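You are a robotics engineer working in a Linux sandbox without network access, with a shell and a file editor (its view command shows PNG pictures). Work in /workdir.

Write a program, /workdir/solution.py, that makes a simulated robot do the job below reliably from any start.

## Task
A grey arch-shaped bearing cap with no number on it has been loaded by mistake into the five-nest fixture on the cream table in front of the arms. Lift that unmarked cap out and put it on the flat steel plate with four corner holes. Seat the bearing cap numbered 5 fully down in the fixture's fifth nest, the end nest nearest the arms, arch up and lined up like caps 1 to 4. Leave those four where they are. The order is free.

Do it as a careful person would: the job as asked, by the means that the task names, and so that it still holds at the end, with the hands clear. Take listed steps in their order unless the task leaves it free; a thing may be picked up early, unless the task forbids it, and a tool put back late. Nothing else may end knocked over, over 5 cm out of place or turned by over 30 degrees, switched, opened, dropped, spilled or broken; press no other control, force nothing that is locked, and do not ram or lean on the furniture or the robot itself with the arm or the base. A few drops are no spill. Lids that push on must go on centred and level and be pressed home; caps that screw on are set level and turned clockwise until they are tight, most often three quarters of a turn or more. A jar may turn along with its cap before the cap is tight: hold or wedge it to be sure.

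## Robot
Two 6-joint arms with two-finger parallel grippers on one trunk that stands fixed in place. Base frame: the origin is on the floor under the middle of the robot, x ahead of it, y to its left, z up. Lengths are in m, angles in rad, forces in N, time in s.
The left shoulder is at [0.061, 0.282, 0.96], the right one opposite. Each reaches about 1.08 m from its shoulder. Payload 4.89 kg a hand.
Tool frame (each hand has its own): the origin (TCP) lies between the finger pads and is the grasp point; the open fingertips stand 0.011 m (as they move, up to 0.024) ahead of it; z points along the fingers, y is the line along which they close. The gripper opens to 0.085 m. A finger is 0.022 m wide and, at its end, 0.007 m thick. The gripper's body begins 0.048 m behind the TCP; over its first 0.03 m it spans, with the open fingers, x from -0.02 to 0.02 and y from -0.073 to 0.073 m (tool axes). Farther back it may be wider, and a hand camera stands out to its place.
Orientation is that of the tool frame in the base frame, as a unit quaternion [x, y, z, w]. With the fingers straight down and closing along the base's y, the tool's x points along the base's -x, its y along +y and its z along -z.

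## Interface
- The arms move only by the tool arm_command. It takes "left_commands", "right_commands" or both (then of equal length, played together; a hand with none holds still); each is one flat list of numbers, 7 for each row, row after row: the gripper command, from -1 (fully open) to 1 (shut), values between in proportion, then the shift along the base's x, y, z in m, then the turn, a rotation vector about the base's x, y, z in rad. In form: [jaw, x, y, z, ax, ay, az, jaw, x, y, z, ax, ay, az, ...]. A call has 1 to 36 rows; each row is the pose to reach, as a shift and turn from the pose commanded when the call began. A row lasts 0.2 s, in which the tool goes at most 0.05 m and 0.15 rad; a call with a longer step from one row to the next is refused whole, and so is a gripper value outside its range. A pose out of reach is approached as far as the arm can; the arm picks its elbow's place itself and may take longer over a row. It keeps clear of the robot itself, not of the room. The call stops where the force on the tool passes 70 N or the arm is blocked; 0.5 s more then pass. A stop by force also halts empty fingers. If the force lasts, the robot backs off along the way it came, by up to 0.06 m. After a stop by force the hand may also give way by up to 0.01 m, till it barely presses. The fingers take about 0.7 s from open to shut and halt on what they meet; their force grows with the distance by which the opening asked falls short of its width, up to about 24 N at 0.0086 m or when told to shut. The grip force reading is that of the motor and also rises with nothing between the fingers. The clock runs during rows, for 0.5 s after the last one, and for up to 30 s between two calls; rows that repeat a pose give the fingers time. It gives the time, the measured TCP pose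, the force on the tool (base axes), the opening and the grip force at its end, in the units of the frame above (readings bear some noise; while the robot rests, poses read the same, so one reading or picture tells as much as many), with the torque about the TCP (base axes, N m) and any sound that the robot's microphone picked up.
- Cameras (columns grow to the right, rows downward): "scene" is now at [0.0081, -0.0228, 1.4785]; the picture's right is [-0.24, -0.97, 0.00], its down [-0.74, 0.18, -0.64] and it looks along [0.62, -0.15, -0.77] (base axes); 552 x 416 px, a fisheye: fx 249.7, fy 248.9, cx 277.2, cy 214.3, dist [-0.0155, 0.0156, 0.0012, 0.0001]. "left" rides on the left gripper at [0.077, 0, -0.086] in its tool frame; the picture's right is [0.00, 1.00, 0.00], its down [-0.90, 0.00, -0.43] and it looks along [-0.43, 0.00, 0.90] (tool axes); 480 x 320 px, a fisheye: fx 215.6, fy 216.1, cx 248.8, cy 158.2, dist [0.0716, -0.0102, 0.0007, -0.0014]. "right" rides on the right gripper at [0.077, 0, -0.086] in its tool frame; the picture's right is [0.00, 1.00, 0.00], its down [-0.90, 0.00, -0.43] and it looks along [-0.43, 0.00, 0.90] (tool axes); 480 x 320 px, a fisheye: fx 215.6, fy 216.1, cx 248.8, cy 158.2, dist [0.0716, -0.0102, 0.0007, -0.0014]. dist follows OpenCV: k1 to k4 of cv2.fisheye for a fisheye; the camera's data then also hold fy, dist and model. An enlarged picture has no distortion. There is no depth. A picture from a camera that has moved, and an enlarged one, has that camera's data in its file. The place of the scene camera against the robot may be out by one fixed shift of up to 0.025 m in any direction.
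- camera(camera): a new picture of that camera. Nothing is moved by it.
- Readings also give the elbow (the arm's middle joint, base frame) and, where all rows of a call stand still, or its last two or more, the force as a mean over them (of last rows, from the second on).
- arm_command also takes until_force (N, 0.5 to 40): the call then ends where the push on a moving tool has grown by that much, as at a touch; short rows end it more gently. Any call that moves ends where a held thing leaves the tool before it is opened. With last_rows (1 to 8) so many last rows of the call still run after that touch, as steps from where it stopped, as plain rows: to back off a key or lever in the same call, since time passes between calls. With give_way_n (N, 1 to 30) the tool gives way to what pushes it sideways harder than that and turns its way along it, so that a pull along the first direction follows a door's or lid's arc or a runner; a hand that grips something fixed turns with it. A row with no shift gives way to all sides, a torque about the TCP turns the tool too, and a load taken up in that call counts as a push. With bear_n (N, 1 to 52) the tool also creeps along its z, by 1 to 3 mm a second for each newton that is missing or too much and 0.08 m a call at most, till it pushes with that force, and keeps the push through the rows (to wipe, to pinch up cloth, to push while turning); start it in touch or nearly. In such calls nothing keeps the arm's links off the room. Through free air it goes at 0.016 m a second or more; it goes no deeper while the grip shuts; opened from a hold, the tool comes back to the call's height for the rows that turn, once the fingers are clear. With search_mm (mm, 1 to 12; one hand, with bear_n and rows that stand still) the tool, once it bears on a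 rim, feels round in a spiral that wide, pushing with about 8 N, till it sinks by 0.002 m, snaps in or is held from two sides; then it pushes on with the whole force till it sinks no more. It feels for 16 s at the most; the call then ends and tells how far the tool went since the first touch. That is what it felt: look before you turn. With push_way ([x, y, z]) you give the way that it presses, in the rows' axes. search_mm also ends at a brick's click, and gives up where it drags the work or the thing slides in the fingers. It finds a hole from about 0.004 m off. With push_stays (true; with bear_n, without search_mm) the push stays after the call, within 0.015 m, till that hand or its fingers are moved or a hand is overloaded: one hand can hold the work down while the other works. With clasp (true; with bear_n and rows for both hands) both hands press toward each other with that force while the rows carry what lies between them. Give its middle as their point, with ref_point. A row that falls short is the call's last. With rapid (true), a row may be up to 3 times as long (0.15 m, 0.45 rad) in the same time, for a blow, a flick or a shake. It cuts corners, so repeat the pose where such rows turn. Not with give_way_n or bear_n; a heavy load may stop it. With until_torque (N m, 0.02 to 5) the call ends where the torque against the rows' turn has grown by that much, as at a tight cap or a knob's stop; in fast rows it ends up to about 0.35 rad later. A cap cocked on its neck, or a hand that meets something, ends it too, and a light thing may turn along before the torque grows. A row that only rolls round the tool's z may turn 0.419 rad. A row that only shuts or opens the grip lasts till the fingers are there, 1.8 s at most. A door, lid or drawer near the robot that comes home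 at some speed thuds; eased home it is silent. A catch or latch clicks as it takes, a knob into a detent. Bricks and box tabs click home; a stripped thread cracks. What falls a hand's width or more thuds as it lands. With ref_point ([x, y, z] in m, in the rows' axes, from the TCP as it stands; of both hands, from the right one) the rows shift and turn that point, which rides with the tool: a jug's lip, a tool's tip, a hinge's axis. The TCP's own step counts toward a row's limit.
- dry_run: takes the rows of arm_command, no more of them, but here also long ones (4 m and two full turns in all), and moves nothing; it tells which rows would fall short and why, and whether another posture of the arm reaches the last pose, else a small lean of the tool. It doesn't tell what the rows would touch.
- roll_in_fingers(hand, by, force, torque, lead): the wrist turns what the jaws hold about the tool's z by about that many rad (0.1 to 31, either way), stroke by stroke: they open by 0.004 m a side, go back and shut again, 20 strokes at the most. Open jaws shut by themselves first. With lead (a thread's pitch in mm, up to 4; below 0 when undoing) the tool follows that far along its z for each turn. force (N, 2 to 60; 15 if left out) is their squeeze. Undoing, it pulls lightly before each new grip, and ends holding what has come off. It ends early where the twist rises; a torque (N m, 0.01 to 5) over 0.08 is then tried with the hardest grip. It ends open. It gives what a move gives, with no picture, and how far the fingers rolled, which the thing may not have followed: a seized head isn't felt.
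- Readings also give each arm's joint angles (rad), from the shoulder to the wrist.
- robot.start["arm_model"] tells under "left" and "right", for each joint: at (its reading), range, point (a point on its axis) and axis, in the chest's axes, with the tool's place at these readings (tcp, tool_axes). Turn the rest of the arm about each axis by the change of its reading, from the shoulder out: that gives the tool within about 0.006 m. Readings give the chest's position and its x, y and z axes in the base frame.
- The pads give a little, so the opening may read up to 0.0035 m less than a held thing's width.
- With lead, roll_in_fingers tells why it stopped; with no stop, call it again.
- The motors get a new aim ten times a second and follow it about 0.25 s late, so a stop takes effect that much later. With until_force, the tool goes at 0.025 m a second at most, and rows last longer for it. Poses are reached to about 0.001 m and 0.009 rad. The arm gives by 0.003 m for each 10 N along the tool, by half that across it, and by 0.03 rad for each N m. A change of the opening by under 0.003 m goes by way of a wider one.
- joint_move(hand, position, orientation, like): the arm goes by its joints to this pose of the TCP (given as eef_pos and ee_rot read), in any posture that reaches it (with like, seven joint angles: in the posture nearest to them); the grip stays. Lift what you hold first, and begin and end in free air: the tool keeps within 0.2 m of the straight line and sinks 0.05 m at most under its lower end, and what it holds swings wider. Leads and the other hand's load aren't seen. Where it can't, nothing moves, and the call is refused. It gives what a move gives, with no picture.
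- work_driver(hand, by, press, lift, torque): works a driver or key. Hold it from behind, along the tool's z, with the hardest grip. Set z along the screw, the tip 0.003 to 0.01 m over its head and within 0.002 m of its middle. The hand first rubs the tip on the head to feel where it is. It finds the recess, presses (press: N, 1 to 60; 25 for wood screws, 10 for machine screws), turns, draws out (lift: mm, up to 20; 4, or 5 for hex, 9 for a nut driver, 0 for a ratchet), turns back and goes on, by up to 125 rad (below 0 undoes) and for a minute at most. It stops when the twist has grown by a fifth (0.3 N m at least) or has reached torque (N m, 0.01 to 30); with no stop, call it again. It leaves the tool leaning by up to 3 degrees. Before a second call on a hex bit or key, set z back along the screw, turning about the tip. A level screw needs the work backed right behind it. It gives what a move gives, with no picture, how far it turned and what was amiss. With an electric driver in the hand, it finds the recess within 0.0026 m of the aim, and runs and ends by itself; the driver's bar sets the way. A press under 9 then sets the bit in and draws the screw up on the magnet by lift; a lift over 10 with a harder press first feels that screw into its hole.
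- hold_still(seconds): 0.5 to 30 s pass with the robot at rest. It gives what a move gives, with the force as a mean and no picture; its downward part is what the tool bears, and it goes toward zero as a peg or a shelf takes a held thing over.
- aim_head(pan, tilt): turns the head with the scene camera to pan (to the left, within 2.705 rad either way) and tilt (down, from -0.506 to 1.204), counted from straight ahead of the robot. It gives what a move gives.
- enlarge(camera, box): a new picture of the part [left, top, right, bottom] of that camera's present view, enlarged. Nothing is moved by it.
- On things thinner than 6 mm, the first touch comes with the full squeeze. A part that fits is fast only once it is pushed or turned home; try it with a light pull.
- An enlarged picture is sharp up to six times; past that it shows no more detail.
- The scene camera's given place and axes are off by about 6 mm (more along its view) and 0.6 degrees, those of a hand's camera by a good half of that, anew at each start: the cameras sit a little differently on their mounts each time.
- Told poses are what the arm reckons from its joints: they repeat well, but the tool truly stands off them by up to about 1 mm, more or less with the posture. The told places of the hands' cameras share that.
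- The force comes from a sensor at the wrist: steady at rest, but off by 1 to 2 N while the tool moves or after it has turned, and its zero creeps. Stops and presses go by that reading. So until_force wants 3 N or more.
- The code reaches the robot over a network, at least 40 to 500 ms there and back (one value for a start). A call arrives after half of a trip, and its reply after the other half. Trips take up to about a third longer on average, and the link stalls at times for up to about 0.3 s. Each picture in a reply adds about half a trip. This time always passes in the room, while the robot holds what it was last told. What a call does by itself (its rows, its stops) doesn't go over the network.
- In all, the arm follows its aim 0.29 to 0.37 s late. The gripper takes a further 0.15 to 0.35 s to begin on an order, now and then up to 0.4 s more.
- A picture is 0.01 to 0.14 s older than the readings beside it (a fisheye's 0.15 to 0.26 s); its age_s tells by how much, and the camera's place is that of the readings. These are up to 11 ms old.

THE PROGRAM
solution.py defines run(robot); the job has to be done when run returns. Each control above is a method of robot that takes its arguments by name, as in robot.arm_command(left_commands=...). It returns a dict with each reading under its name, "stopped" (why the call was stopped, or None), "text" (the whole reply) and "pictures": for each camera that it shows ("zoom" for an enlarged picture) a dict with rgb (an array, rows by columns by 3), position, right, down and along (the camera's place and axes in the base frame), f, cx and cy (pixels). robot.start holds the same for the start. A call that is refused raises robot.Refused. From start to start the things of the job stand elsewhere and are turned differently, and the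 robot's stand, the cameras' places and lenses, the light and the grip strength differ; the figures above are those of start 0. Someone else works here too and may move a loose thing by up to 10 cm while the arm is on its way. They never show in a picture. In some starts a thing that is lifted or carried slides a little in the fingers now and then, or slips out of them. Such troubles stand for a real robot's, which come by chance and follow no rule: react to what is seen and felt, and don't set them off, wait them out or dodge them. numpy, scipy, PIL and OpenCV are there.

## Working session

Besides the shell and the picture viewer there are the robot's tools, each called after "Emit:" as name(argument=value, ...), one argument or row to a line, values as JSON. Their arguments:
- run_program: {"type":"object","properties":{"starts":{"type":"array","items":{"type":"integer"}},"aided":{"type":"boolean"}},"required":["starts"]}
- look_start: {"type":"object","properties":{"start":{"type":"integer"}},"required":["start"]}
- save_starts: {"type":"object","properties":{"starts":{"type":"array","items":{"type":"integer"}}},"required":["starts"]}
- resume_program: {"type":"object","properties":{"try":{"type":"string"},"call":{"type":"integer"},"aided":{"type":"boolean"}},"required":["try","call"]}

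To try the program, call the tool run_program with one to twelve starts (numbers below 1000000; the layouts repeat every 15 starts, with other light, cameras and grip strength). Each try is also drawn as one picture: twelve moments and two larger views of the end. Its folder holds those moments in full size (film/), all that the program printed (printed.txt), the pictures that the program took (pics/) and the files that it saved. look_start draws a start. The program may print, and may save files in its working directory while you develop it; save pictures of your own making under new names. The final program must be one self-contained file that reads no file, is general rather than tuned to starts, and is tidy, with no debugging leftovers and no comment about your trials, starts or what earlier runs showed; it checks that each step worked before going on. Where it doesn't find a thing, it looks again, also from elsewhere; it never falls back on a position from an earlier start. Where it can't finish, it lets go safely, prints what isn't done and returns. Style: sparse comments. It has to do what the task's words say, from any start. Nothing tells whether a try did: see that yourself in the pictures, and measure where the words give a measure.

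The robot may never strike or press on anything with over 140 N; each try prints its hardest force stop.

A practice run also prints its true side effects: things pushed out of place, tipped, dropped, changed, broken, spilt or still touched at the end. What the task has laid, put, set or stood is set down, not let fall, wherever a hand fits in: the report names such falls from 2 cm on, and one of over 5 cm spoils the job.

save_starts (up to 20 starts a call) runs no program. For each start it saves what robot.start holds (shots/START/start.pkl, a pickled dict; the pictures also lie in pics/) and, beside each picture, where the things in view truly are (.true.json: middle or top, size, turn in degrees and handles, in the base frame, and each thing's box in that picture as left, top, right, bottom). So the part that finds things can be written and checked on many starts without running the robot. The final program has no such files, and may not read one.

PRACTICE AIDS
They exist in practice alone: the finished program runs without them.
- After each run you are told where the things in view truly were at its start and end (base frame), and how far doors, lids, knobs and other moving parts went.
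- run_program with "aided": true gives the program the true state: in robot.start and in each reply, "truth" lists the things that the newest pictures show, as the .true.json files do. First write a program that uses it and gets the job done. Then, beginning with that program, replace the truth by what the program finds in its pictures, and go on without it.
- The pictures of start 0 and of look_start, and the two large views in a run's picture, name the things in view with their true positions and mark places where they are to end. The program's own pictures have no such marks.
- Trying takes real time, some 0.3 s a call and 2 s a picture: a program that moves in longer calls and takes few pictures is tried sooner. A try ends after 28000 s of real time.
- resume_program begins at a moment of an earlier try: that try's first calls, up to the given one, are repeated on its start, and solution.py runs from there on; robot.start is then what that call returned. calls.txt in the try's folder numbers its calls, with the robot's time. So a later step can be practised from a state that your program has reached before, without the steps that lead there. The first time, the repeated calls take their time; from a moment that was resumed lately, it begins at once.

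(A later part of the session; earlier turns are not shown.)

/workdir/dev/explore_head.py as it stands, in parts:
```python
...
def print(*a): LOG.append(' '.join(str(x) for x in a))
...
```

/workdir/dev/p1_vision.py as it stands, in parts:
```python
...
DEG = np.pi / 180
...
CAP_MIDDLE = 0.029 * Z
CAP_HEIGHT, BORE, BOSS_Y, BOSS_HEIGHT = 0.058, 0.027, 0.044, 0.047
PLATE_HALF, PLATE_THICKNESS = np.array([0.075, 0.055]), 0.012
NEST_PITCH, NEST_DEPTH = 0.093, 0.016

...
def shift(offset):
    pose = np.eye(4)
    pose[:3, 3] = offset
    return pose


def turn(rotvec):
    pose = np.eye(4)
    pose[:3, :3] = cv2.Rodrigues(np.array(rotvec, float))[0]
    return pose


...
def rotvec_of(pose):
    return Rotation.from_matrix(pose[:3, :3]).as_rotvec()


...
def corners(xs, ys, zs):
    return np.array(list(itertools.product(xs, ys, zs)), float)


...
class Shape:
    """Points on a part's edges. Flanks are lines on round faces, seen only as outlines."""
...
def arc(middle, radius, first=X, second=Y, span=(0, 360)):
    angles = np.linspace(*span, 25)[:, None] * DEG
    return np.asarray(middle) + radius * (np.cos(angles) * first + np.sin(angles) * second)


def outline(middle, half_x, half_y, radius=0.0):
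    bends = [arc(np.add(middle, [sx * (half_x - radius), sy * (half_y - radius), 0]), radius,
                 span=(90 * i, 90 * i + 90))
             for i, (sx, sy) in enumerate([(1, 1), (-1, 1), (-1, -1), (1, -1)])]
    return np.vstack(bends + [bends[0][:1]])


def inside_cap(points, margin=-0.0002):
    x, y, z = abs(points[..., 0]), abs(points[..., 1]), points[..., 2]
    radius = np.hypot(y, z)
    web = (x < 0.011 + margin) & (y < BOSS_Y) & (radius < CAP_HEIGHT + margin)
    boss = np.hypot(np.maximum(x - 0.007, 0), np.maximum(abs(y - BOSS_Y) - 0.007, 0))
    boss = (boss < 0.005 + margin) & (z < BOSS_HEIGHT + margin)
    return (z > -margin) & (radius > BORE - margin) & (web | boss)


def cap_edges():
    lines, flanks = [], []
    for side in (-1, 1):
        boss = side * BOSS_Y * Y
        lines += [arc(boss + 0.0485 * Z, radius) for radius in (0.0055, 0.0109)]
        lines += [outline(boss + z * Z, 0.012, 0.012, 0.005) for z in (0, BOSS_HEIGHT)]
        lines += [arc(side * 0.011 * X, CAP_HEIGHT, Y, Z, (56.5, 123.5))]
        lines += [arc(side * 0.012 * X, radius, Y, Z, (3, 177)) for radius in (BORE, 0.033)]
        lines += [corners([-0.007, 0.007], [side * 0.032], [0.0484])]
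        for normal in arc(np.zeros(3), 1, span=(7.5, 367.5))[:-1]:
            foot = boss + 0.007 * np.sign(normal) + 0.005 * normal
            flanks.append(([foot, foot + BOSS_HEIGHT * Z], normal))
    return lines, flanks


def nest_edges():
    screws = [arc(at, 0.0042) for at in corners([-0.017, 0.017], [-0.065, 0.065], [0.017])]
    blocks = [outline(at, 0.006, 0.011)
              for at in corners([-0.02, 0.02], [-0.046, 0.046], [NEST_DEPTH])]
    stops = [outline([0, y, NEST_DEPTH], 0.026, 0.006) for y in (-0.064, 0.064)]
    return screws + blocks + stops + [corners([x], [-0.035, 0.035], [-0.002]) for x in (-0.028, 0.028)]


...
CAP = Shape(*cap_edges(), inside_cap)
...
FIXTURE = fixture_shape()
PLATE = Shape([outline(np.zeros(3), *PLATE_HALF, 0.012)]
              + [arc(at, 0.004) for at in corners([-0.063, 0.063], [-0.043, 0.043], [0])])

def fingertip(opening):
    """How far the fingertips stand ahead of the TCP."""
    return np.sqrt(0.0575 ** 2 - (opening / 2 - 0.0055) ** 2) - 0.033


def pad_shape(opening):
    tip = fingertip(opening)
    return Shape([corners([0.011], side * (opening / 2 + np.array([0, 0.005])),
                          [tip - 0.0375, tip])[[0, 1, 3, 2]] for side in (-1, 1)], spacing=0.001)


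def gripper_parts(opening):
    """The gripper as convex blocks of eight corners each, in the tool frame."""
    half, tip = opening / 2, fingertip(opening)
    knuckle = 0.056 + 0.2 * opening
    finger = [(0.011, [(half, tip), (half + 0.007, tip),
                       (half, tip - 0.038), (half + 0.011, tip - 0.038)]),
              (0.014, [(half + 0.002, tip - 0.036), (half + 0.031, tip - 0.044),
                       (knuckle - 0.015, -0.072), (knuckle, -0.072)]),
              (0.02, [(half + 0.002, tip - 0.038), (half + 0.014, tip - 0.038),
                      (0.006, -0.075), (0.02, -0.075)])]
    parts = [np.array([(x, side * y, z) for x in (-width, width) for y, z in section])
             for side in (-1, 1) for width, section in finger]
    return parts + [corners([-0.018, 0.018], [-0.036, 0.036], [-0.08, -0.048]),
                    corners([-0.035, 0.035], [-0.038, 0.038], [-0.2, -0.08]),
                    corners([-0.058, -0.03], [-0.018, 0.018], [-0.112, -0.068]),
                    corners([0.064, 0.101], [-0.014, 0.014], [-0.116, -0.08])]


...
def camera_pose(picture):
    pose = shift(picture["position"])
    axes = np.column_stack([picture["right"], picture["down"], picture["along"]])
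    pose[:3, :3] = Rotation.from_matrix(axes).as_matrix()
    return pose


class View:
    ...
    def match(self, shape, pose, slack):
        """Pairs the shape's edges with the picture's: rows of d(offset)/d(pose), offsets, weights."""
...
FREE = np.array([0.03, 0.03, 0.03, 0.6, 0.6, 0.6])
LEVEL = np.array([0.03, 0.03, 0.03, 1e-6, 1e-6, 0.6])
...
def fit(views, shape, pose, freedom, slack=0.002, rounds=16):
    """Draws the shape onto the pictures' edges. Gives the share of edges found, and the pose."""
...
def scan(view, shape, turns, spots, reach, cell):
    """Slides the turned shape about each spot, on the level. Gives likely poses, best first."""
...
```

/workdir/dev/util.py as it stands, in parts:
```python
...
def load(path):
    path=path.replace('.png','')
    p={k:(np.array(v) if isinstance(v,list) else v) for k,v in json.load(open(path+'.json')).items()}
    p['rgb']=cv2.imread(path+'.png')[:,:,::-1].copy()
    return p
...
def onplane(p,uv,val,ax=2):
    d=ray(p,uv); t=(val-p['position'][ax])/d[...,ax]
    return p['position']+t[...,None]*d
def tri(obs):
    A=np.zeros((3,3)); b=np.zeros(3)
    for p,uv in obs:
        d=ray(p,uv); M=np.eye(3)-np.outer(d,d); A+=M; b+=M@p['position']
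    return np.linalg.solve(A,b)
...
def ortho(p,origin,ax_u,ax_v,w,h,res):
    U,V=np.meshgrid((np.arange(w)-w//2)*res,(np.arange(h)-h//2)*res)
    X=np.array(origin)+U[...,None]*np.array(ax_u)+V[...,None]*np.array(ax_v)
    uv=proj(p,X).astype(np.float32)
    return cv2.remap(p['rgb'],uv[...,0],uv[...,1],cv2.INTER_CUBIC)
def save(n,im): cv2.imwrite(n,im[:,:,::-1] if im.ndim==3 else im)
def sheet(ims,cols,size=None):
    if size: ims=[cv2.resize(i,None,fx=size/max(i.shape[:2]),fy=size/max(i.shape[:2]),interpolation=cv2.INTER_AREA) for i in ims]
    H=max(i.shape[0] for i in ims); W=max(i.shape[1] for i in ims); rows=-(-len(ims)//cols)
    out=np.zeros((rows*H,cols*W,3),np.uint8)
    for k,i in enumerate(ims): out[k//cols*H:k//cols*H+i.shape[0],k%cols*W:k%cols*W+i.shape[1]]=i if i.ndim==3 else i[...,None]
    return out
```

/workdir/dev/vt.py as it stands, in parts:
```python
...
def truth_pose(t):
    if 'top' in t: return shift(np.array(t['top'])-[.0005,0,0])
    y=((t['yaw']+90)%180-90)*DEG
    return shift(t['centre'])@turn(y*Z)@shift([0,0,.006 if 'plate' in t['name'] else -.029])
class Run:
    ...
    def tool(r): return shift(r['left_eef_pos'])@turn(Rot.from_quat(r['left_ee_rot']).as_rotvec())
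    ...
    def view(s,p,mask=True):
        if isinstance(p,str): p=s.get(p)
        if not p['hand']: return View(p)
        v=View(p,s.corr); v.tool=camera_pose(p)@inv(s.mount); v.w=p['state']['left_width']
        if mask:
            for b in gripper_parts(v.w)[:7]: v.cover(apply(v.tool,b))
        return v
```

View /workdir/dev/t.png

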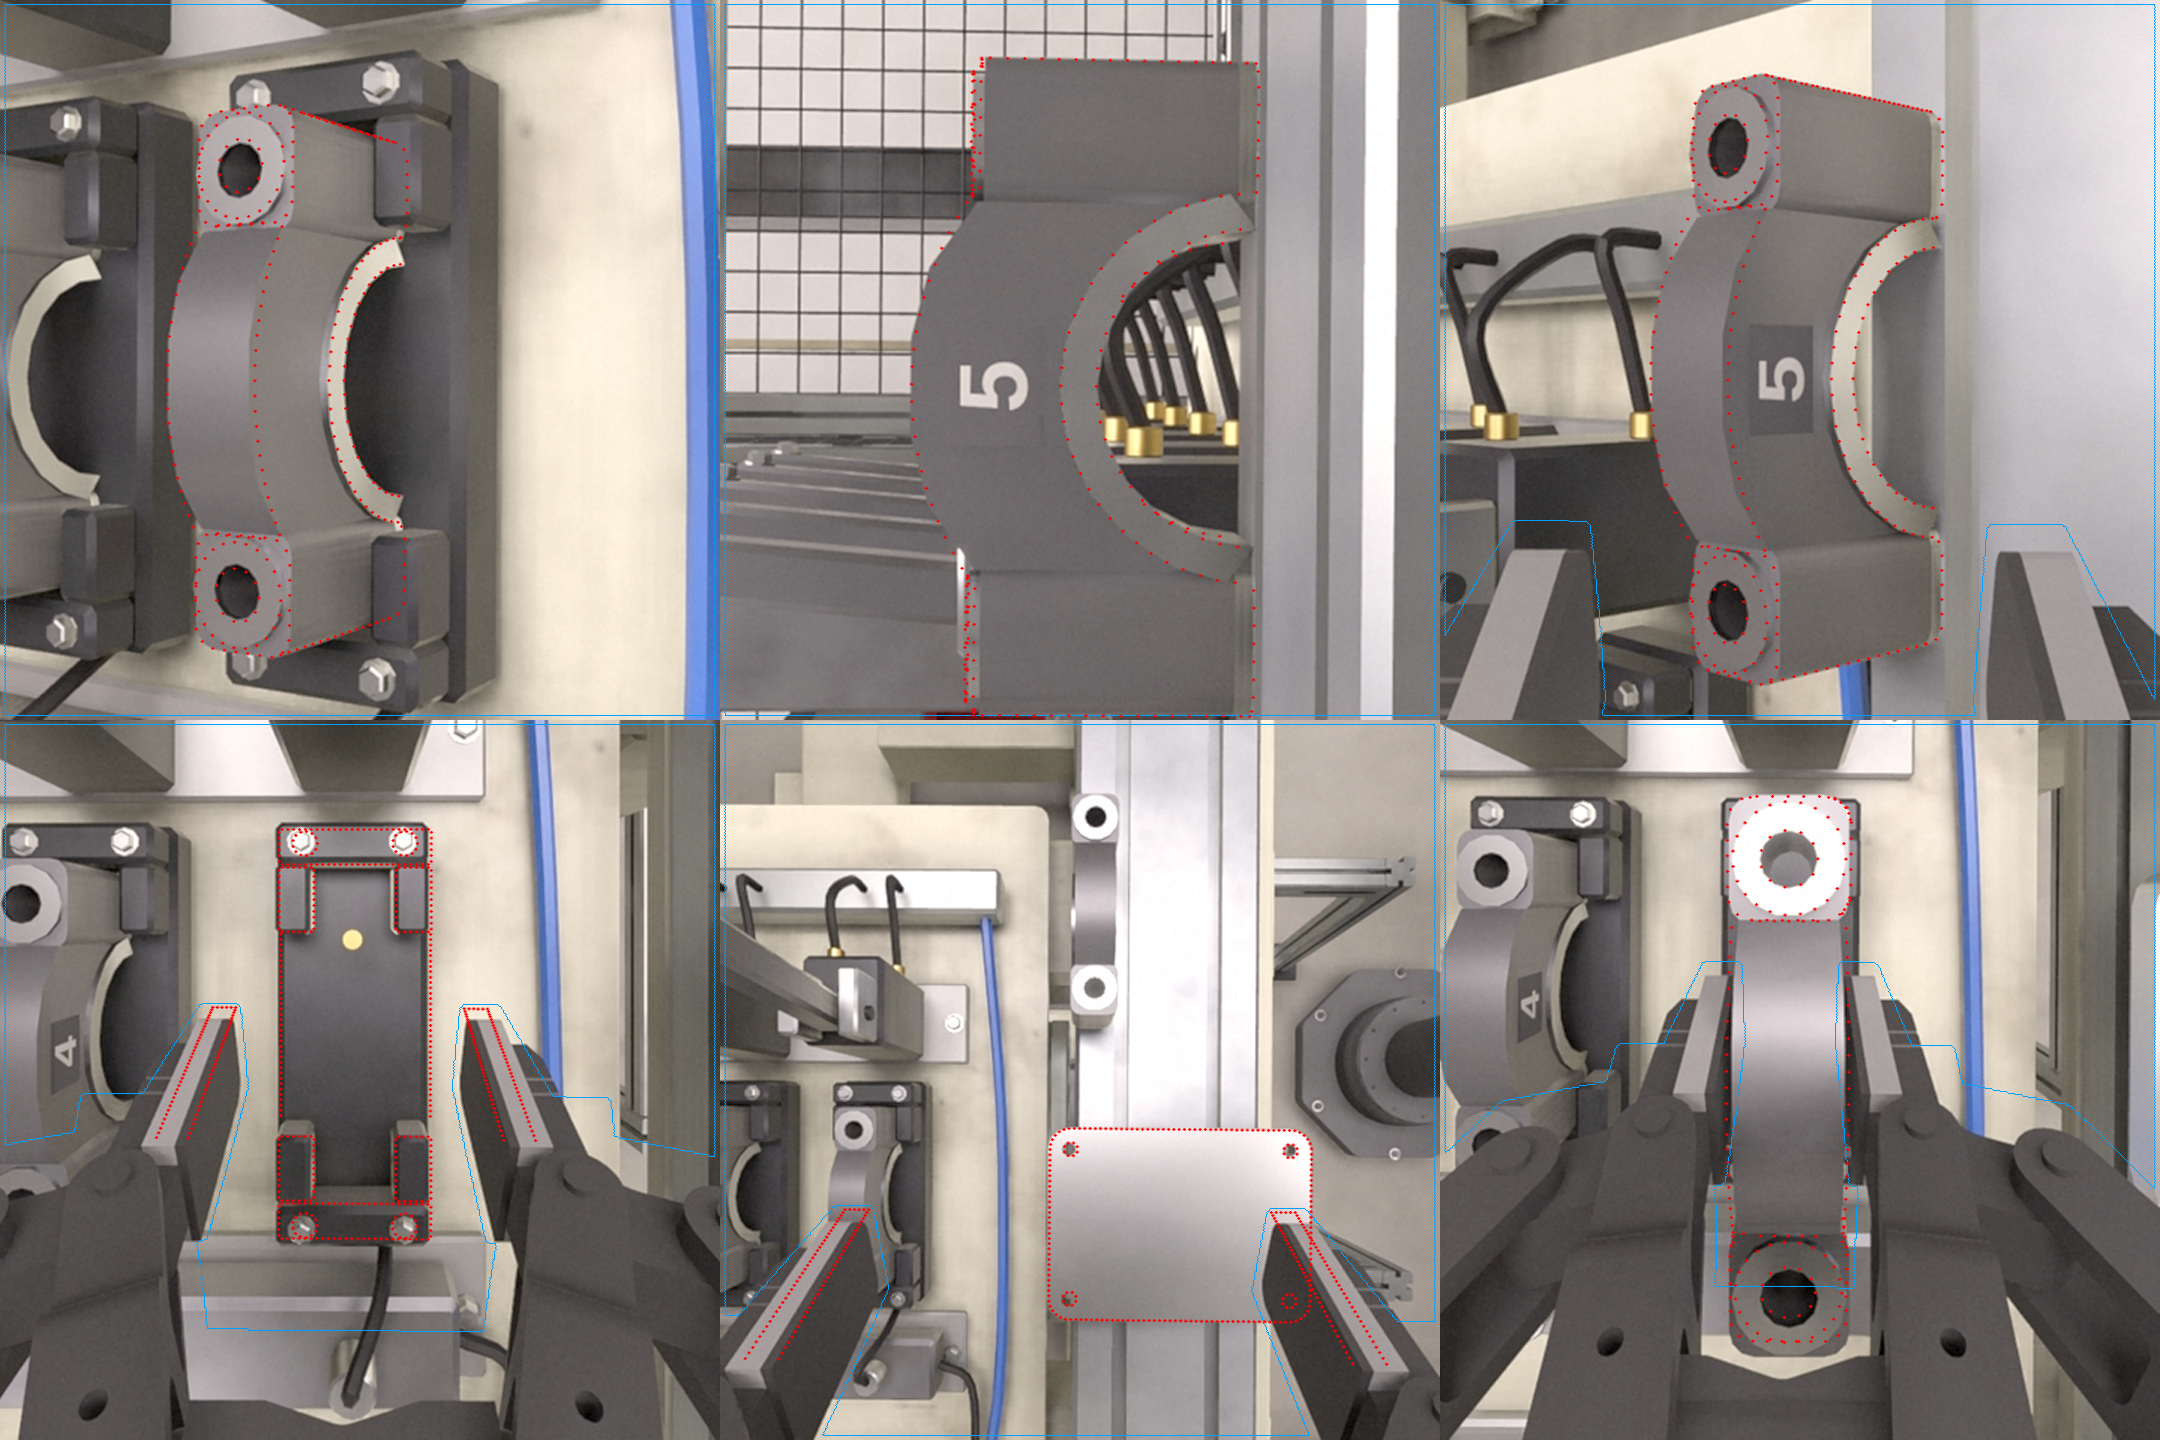

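```bash
cd /workdir/dev; sed -i 's/corners(\[-0.018, 0.018\], \[-0.036, 0.036\], \[-0.08, -0.048\])/corners([-0.016, 0.016], [-0.036, 0.036], [-0.08, -0.0625])/; s/(0.006, -0.075), (0.02, -0.075)/(0.008, -0.075), (0.02, -0.075)/' p1_vision.py; cat > a.py <<'EOF'
from vt import *
from scipy.optimize import least_squares, minimize
rs={n:Run(n) for n in ('005/6','006/6','007/6')}
for r in rs.values(): r.corr=np.load('corr6.npy')
vs=[rs[n].view(i,False) for n,i in (('005/6','010'),('005/6','015'),('005/6','036'),('005/6','041'),('005/6','020'),('006/6','023'),('007/6','022'))]
def pad(w,q):
    x,zt,zb,yi,yo=q*1e-3; tip=fingertip(w)
    return Shape([corners([x],s*(w/2+np.array([yi,yo])),[tip+zb,tip+zt])[[0,1,3,2,0]] for s in (-1,1)],spacing=.001)
for group in (vs,[v for v in vs if v.w>.08],[v for v in vs if .04<v.w<.08]):
    q=np.array([10.5,-3,-38,0,5.5])
    for sl in (.0012,.0004):
        s=minimize(lambda q:-np.mean([v.match(pad(v.w,q),v.tool,sl)[2].mean() for v in group]),q,method='Nelder-Mead',options=dict(initial_simplex=q+np.r_[np.zeros((1,5)),np.eye(5)*.7],maxfev=200)); q=s.x
    print(q,s.fun)
for v in vs:
    s,F=fit([v],pad(v.w,q),v.tool,np.array([.03]*3+[1e-6]*3)); print(v.w,round(s,2),(inv(v.tool)@F)[:3,3])
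# per-line residuals of the cap and nest
C5=shift([.75,.01,.99]); CU=shift([.8875,.17,.952])
obs=[('005/6','015',CU),('005/6','041',C5),('006/6','022',C5),('006/6','028',CU),('007/6','018',CU),('007/6','034',C5),('007/6','044',C5)]
V=[(rs[n].view(i),T) for n,i,T in obs]; V=[(v,fit([v],CAP,T,LEVEL)[1]) for v,T in V]
def opt(name,make,q,V):
    q=np.array(q,float)
    s=minimize(lambda q:-np.mean([np.r_[v.match(make(q*1e-3),T,.0004)[2],0].mean() for v,T in V]),q,method='Nelder-Mead',options=dict(initial_simplex=q+np.r_[np.zeros((1,len(q))),np.eye(len(q))*.5],maxfev=150)); print(name,s.x.round(2),round(s.fun,2))
S=lambda L:Shape(L,solid=lambda p:inside_cap(p,-.001),spacing=.001)
opt('hole',lambda q:S([arc([0,s*q[0],q[1]],q[2]) for s in (-1,1)]),[44,48.5,5.5],V)
opt('ring',lambda q:S([arc([0,s*q[0],q[1]],q[2]) for s in (-1,1)]),[44,48.5,10.9],V)
opt('boss',lambda q:S([outline([0,s*q[0],q[1]],q[2],q[3],q[4]) for s in (-1,1)]),[44,47,12,12,5],V)
opt('top',lambda q:S([arc([s*q[0],0,q[2]],q[1]-q[2],Y,Z,(57,123)) for s in (-1,1)]),[11,58,0],V)
opt('bore',lambda q:S([arc([s*q[0],0,q[2]],q[1],Y,Z,(5,175)) for s in (-1,1)]),[12,27,0],V[3:])
opt('liner',lambda q:S([arc([s*q[0],0,q[2]],q[1],Y,Z,(8,172)) for s in (-1,1)]),[12,33,0],V[3:])
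N=[(rs[n].view(i),CU) for n,i in (('005/6','036'),('006/6','028'),('007/6','018'),('006/6','033'))]
opt('screw',lambda q:Shape([arc(a,q[3]) for a in corners([-q[0],q[0]],[-q[1],q[1]],[q[2]])],spacing=.001),[17,65,17,4.2],N)
opt('stop',lambda q:Shape([outline([0,s*q[0],q[1]],q[2],q[3]) for s in (-1,1)],spacing=.001),[65,15,26,7],N)
opt('block',lambda q:Shape([outline(a,q[3],q[4]) for a in corners([-q[0],q[0]],[-q[1],q[1]],[q[2]])],spacing=.001),[20,46,15,6,11],N)
opt('dot',lambda q:Shape([arc([q[0],q[1],0],q[2])],spacing=.001),[0,-34,3.5],N[:1])
P=[(rs[n].view(i),shift([.7,.18,1.002])) for n,i in (('005/6','010'),('006/6','028'),('006/6','033'),('005/6','031'))]
opt('phole',lambda q:Shape([arc(a,q[2]) for a in corners([-q[0],q[0]],[-q[1],q[1]],[0])],spacing=.001),[63,43,4],P)
opt('pout',lambda q:Shape([outline([0,0,0],*q)]),[75,55,12],P)
def cp(n,i):
    v=rs[n].view(i); return dict(v.picture,position=v.eye,right=v.pose[:3,0],down=v.pose[:3,1],along=v.pose[:3,2])
from util import ortho
ims=[]
for n,i in (('005/6','008'),('007/6','021')):
    im=ortho(cp(n,i),[.8375,.17,.93],-Y,-X,1300,420,.0005)
    for y in range(-30,31,5): cv2.putText(im,str(y),(650-y*20-10,415),0,.5,(255,0,0)); cv2.line(im,(650-y*20,0),(650-y*20,400),(255,0,0))
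    for x in range(-15,6,5): cv2.putText(im,str(x),(0,110-x*20),0,.5,(255,0,0)); cv2.line(im,(0,110-x*20),(1300,110-x*20),(255,0,0))
    ims.append(im)
save('t.png',sheet(ims,1))
O=np.array([.8875,.17,.952]); A=cp('006/6','028'); B=cp('007/6','022'); C=cp('006/6','033'); D=cp('006/6','022'); E=cp('007/6','027'); G=cp('007/6','018')
print('table edge',onplane(A,(821-552,150),.93)-O,'rail back',onplane(D,(1325-1104,20),.99)-O,onplane(A,(866-552,720-552),.99)-O,onplane(C,(1406-1104,300),.93)-O)
print('manifold top corner',tri([(D,(1187-1104,178)),(cp('005/6','010'),((987-720)/1.5,(904-720)/1.5)),(B,(1405-1104,55))])-O)
print('sensor bar',tri([(C,(1257-1104,790-552)),(B,(1362-1104,368))])-O,'sensor',tri([(C,(1188-1104,768-552)),(B,(1335-1104,348))])-O)
print('clamp top',tri([(B,(1330-1104,135)),(E,(277,778-552))])-O,'tip',tri([(B,(1170-1104,70)),(E,(123,750-552))])-O,'foot',onplane(A,(688-552,715-552),.936)-O)
print('nest base',onplane(G,(883-552,240),.93)-O)
EOF
python3 a.py
```

```text
[ 11.5197  -5.0486 -39.0388   1.7382   6.8367] -0.8747851615932551
[ 11.3995  -5.1945 -39.0614   1.7813   7.0781] -0.8197625335448259
[ 11.197   -4.7817 -38.8249   1.9218   6.9329] -0.935698104679203
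0.0852 0.87 [0.0003 0.0003 0.0001]
0.0604 0.9 [-0.      0.0002  0.0003]
0.0496 0.89 [0.     0.0002 0.    ]
0.0596 0.85 [ 0.0001  0.0002 -0.0001]
0.024 0.89 [-0.0011  0.0001  0.0013]
0.0852 0.84 [0.0003 0.0002 0.0001]
0.0852 0.82 [ 0.0003  0.0006 -0.0004]
hole [43.6  48.66  5.51] -0.9
ring [43.55 48.81 11.41] -0.76
boss [44.02 46.55 12.43 12.48  4.77] -0.74
top [10.38 59.02  9.09] -0.77
bore [11.35 26.66 -0.53] -0.91
liner [11.4  32.74  0.39] -0.94
screw [15.99 64.83 22.82  4.46] -0.49
stop [65.77 14.84 26.28  6.89] -0.6
block [19.63 46.29 14.39  6.36 10.94] -0.47
dot [  1.16 -31.85   4.  ] -0.96
phole [63.74 42.92  3.41] -0.78
pout [75.8  55.18 12.24] -0.67
table edge [-0.1066 -0.1021 -0.022 ] rail back [-0.1293 -0.2414  0.038 ] [-0.1281 -0.0747  0.038 ] [-0.1288  0.1769 -0.022 ]
manifold top corner [-0.0727 -0.1884  0.0103]
sensor bar [-0.0355  0.129   0.0194] sensor [0.0058 0.1185 0.0113]
clamp top [-0.0335 -0.0866  0.0773] tip [-0.0022 -0.0948  0.1865] foot [-0.0196 -0.0917 -0.016 ]
nest base [-0.0256 -0.005  -0.022 ]
```

View /workdir/dev/t.png

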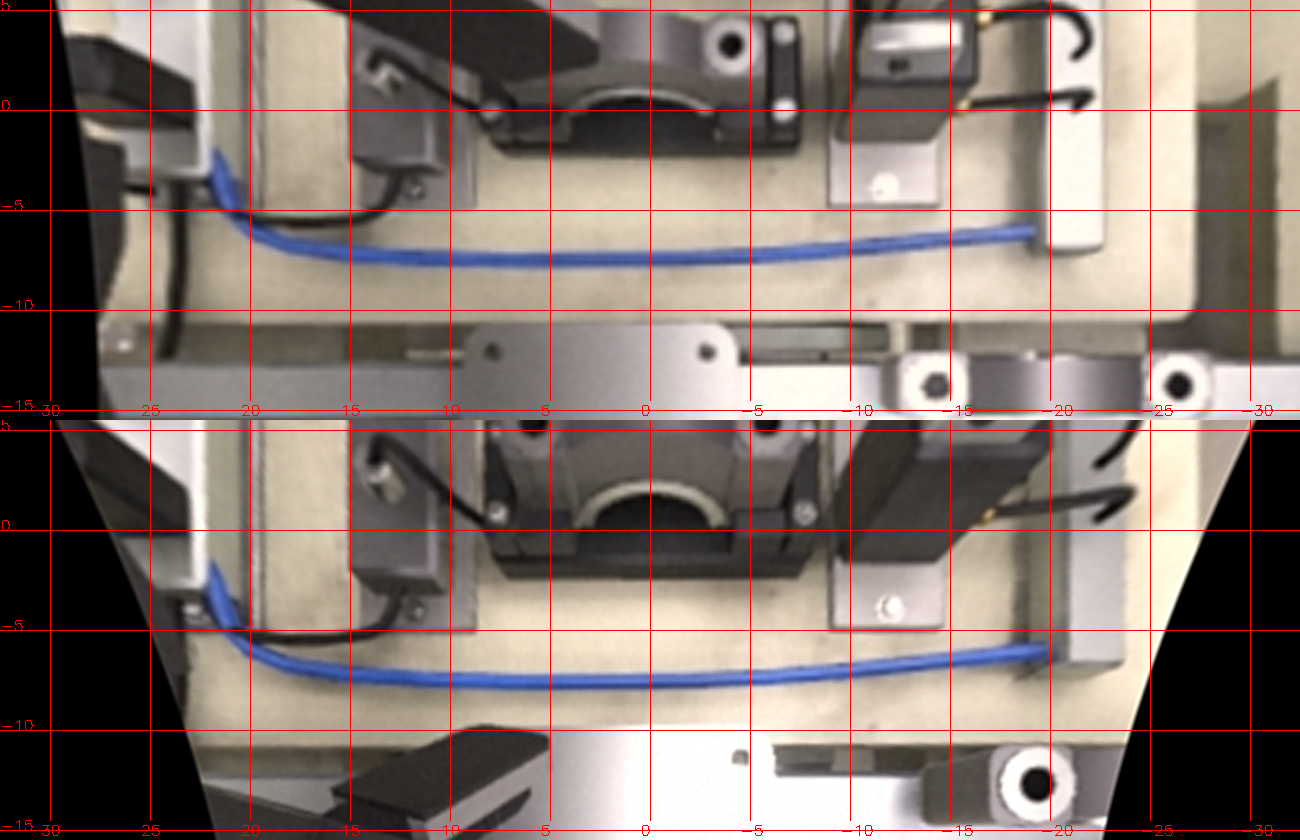

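```bash
cd /workdir/dev; python3 - <<'EOF'
s=open('p1_vision.py').read()
def rep(a,b):
    global s
    assert a in s,a
    s=s.replace(a,b)
rep("0.058, 0.027, 0.044, 0.047","0.058, 0.0264, 0.0437, 0.0467")
rep("0.093, 0.016","0.093, 0.018")
rep("(0.0055, 0.0109)","(0.0055, 0.0113)")
rep("z * Z, 0.012, 0.012, 0.005)","z * Z, 0.0123, 0.0123, 0.005)")
rep("arc(side * 0.011 * X, CAP_HEIGHT, Y, Z, (56.5, 123.5))","arc([side * 0.0108, 0, CAP_HEIGHT - 0.05], 0.05, Y, Z, (52, 128))")
rep("arc(side * 0.012 * X, radius","arc(side * 0.0116 * X, radius")
rep("        lines += [corners([-0.007, 0.007], [side * 0.032], [0.0484])]\n","")
rep("    radius = np.hypot(y, z)\n","")
rep("(x < 0.011 + margin) & (y < BOSS_Y) & (radius < CAP_HEIGHT + margin)","(x < 0.0108 + margin) & (np.hypot(y, z - CAP_HEIGHT + 0.05) < 0.05 + margin)")
rep("(radius > BORE - margin)","(np.hypot(y, z) > BORE - margin)")
rep("arc(at, 0.0042) for at in corners([-0.017, 0.017], [-0.065, 0.065], [0.017])","arc(at, 0.0045) for at in corners([-0.016, 0.016], [-0.0655, 0.0655], [0.021])")
rep("[-0.046, 0.046], [NEST_DEPTH]","[-0.046, 0.046], [0.015]")
rep("outline([0, y, NEST_DEPTH], 0.026, 0.006) for y in (-0.064, 0.064)","outline([0, y, 0.015], 0.026, 0.007) for y in (-0.0655, 0.0655)")
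rep("(-0.028, 0.028)","(-0.026, 0.026)")
rep("arc(at, 0.004) for at in corners([-0.063","arc(at, 0.0035) for at in corners([-0.063")
rep("""corners([0.011], side * (opening / 2 + np.array([0, 0.005])),
                          [tip - 0.0375, tip])[[0, 1, 3, 2]]""","""corners([0.0112], side * (opening / 2 + np.array([0.0019, 0.0069])),
                          [tip - 0.0388, tip - 0.0048])[[0, 1, 3, 2, 0]]""")
s+='''

def distinct(poses, count):
    """The first poses that differ from each other; a half turn about z is no difference."""
    kept, keys = [], np.zeros((0, 15))
    for pose in poses:
        key = np.r_[pose[:3, 3], 0.02 * pose[:3, 2], 0.03 * np.outer(pose[:3, 1], pose[:3, 1]).ravel()]
        if not (norm((keys - key) * np.r_[1, 1, 0.3, np.ones(12)], axis=1) < 0.009).any():
            kept.append(pose)
            keys = np.vstack([keys, key])
        if len(kept) == count:
            break
    return kept


def yaws(limit, step):
    return [turn(angle * DEG * Z) for angle in np.arange(-limit, limit, step)]
'''
open('p1_vision.py','w').write(s)
EOF
cat >> vt.py <<'EOF'
def calib(r,p):
    r.corr=np.eye(4); v=r.view(p,False); sh=pad_shape(v.w); C=camera_pose(p)
    fr=np.array([.03,.03,.03,.002,.002,.02])
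    res=[fit([v],sh,shift(C[:3,:3]@o)@v.tool,fr,.002,12) for o in corners([-.006,0,.006],[-.006,0,.006],[0])]
    s,F=fit([v],sh,max(res,key=lambda x:x[0])[1],fr,.001)
    r.corr=inv(C)@v.tool@inv(F)@C; return s
def err(F,T):
    D=inv(T)@F
    if D[0,0]<0: D=D@turn(np.pi*Z)
    return (np.r_[D[:3,3]*1000,rotvec_of(D)/DEG]).round(1)
EOF
cat > a.py <<'EOF'
from vt import *
E=[]
for s in range(12):
    r=Run(f'005/{s}'); zs=[p for p in r.pics if 'zoom' in p['id']]
    T=zs[0]['truth']; t0=time.time()
    pc=[p for p in zs if p['hand'] and .045<p['state']['left_width']<.065][0]; sc=calib(r,pc)
    v=r.view(zs[2]); N=truth_pose(T['fifth gantry nest'])
    a,F=fit([v],CAP,N,LEVEL); b,G=fit([v],FIXTURE,N,LEVEL); E.append(err(F,N))
    print(s,'cal %.2f'%sc,(r.corr[:3,3]*1000).round(1),'cap %.2f'%a,err(F,N)[[0,1,2,5]],'fix %.2f'%b,err(G,N)[[0,1,2,5]],'free',err(fit([v],CAP,N,FREE)[1],N)[3:5])
    v=r.view(zs[0]); t0=time.time()
    c=scan(v,FIXTURE,yaws(24,2),corners([.9,1.05,1.2],[-.15,0,.15,.3],[.94,.98,1.02]),.08,.004); t1=time.time()
    res=sorted([fit([v],FIXTURE,p,LEVEL,.004) for p in distinct(c,8)],key=lambda x:-x[0])
    print('   scene %.1f %.1f'%(t1-t0,time.time()-t1),[(round(float(a),2),int(err(F,N)[0])) for a,F in res],err(res[0][1],N)[[0,1,2,5]])
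print(np.mean(E,0),np.std(E,0))
EOF
python3 a.py
```

```text
0 cal 0.90 [-1.1 -1.3 -1.5] cap 0.62 [-0.1  0.3 -0.8  0.2] fix 0.64 [ 0.1 -0.1  1.7  0.5] free [-1.9 -1.2]
   scene 4.3 0.3 [(0.43, -3), (0.35, 90), (0.23, -7), (0.22, -180), (0.2, -102), (0.2, 61), (0.18, -214), (0.17, -38)] [ -3.9 -12.4   9.2  -0.3]
1 cal 0.89 [-1.  -0.2  0.7] cap 0.66 [-0.1  0.3 -0.9 -0. ] fix 0.62 [ 0.5 -0.1  1.7  0.1] free [-1.5 -1.3]
   scene 4.3 0.3 [(0.42, -3), (0.35, 92), (0.27, -70), (0.22, 12), (0.21, -173), (0.2, -55), (0.15, 28), (0.14, -56)] [-3.1  1.9 12.7 -0.3]
2 cal 0.90 [  3.2  -0.6 -10.9] cap 0.72 [-0.2 -0.3  0.1  0.1] fix 0.63 [ 0.5 -0.7  2.3  0.3] free [-1.   0.1]
   scene 3.5 0.3 [(0.45, 6), (0.37, 100), (0.3, -191), (0.3, -192), (0.24, 4), (0.21, -112), (0.2, 22), (0.17, 121)] [6.1 1.6 5.4 0.3]
3 cal 0.86 [-3.4  3.3  1.6] cap 0.67 [-0.1  1.1  0.9 -0.1] fix 0.65 [0.2 0.9 2.9 0.3] free [-1.3 -0.5]
   scene 3.6 0.3 [(0.44, 4), (0.36, 94), (0.3, -189), (0.29, -96), (0.25, -177), (0.2, -114), (0.2, -63), (0.14, 36)] [4.4 7.5 3.8 0.3]
4 cal 0.92 [ 2.2 -2.8  7.4] cap 0.65 [-0.8  0.5  0.2  0.2] fix 0.57 [-0.4  0.3  2.7  0.3] free [-1.6  0.7]
   scene 3.9 0.3 [(0.41, -12), (0.34, 82), (0.29, -209), (0.25, -82), (0.23, -191), (0.2, 41), (0.19, -84), (0.17, -51)] [-12.5  -4.5  13.4  -0.2]
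5 cal 0.88 [-4.4  0.1 -0.7] cap 0.70 [-0.2  2.8  1.   0.1] fix 0.67 [0.1 2.9 2.6 0.2] free [-0.4 -0.5]
   scene 3.7 0.3 [(0.43, -6), (0.42, -7), (0.34, 89), (0.29, -199), (0.29, -199), (0.24, -185), (0.23, -8), (0.18, -102)] [-6.2 10.   7.7 -0.5]
6 cal 0.91 [ 1.3 -3.8  3.5] cap 0.68 [-0.6 -0.2 -0.8 -0. ] fix 0.63 [-0.1 -0.6  1.1  0.2] free [-1.3 -1.9]
   scene 4.4 0.3 [(0.46, 2), (0.46, 2), (0.39, 92), (0.31, -186), (0.26, -183), (0.23, 7), (0.23, -180), (0.21, -95)] [ 2.3  8.2  9.2 -0.1]
7 cal 0.91 [ 0.9  0.4 -4. ] cap 0.68 [ 0.3  0.5 -2.   0.1] fix 0.62 [0.7 0.1 0.7 0.3] free [-1.5 -2.1]
   scene 4.6 0.3 [(0.44, -19), (0.44, -19), (0.37, 74), (0.36, -110), (0.29, -84), (0.22, -88), (0.21, -7), (0.2, 8)] [-19.1  -5.5  31.1   0.1]
8 cal 0.90 [ 0.   0.6 -3.8] cap 0.66 [-0.8 -0.5  0.  -0.1] fix 0.63 [-0.4 -0.9  2.6  0.2] free [-1.5 -1.1]
   scene 4.7 0.3 [(0.42, 9), (0.42, 10), (0.36, -87), (0.35, 108), (0.24, -39), (0.2, 62), (0.19, 7), (0.17, -10)] [ 9.8  2.8 -8.1 -0.4]
9 cal 0.88 [ 0.2  2.8 -2.2] cap 0.69 [-0.8  0.4  0.9  0.1] fix 0.64 [-0.4  0.   3.2  0.3] free [-0.7 -1.7]
   scene 4.4 0.3 [(0.47, 1), (0.47, 1), (0.39, 99), (0.3, -59), (0.27, 20), (0.26, -147), (0.25, -150), (0.24, 12)] [  1.3 -12.9  12.2  -0.6]
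10 cal 0.88 [-2.1 -0.7 -8.2] cap 0.72 [-0.2  0.9  0.2  0.1] fix 0.65 [0.2 0.6 2.6 0.3] free [-0.8 -0.4]
   scene 4.5 0.3 [(0.44, -26), (0.44, -26), (0.38, 69), (0.38, -114), (0.23, -91), (0.2, -148), (0.2, -40), (0.17, 53)] [-26.3 -13.9  42.3   0.2]
11 cal 0.92 [ 2.8  0.4 -2.1] cap 0.72 [-0.5 -0.  -0.4  0.1] fix 0.61 [ 0.2 -0.4  2.   0.2] free [-1.4  0.5]
   scene 4.1 0.3 [(0.48, 3), (0.48, 3), (0.4, 98), (0.33, -184), (0.28, 7), (0.25, -174), (0.25, -174), (0.21, -123)] [ 3.9 -0.9  7.9  0.6]
[-0.3417  0.4833 -0.1333  0.      0.      0.0667] [0.3378 0.8305 0.8537 0.     0.     0.0943]
```

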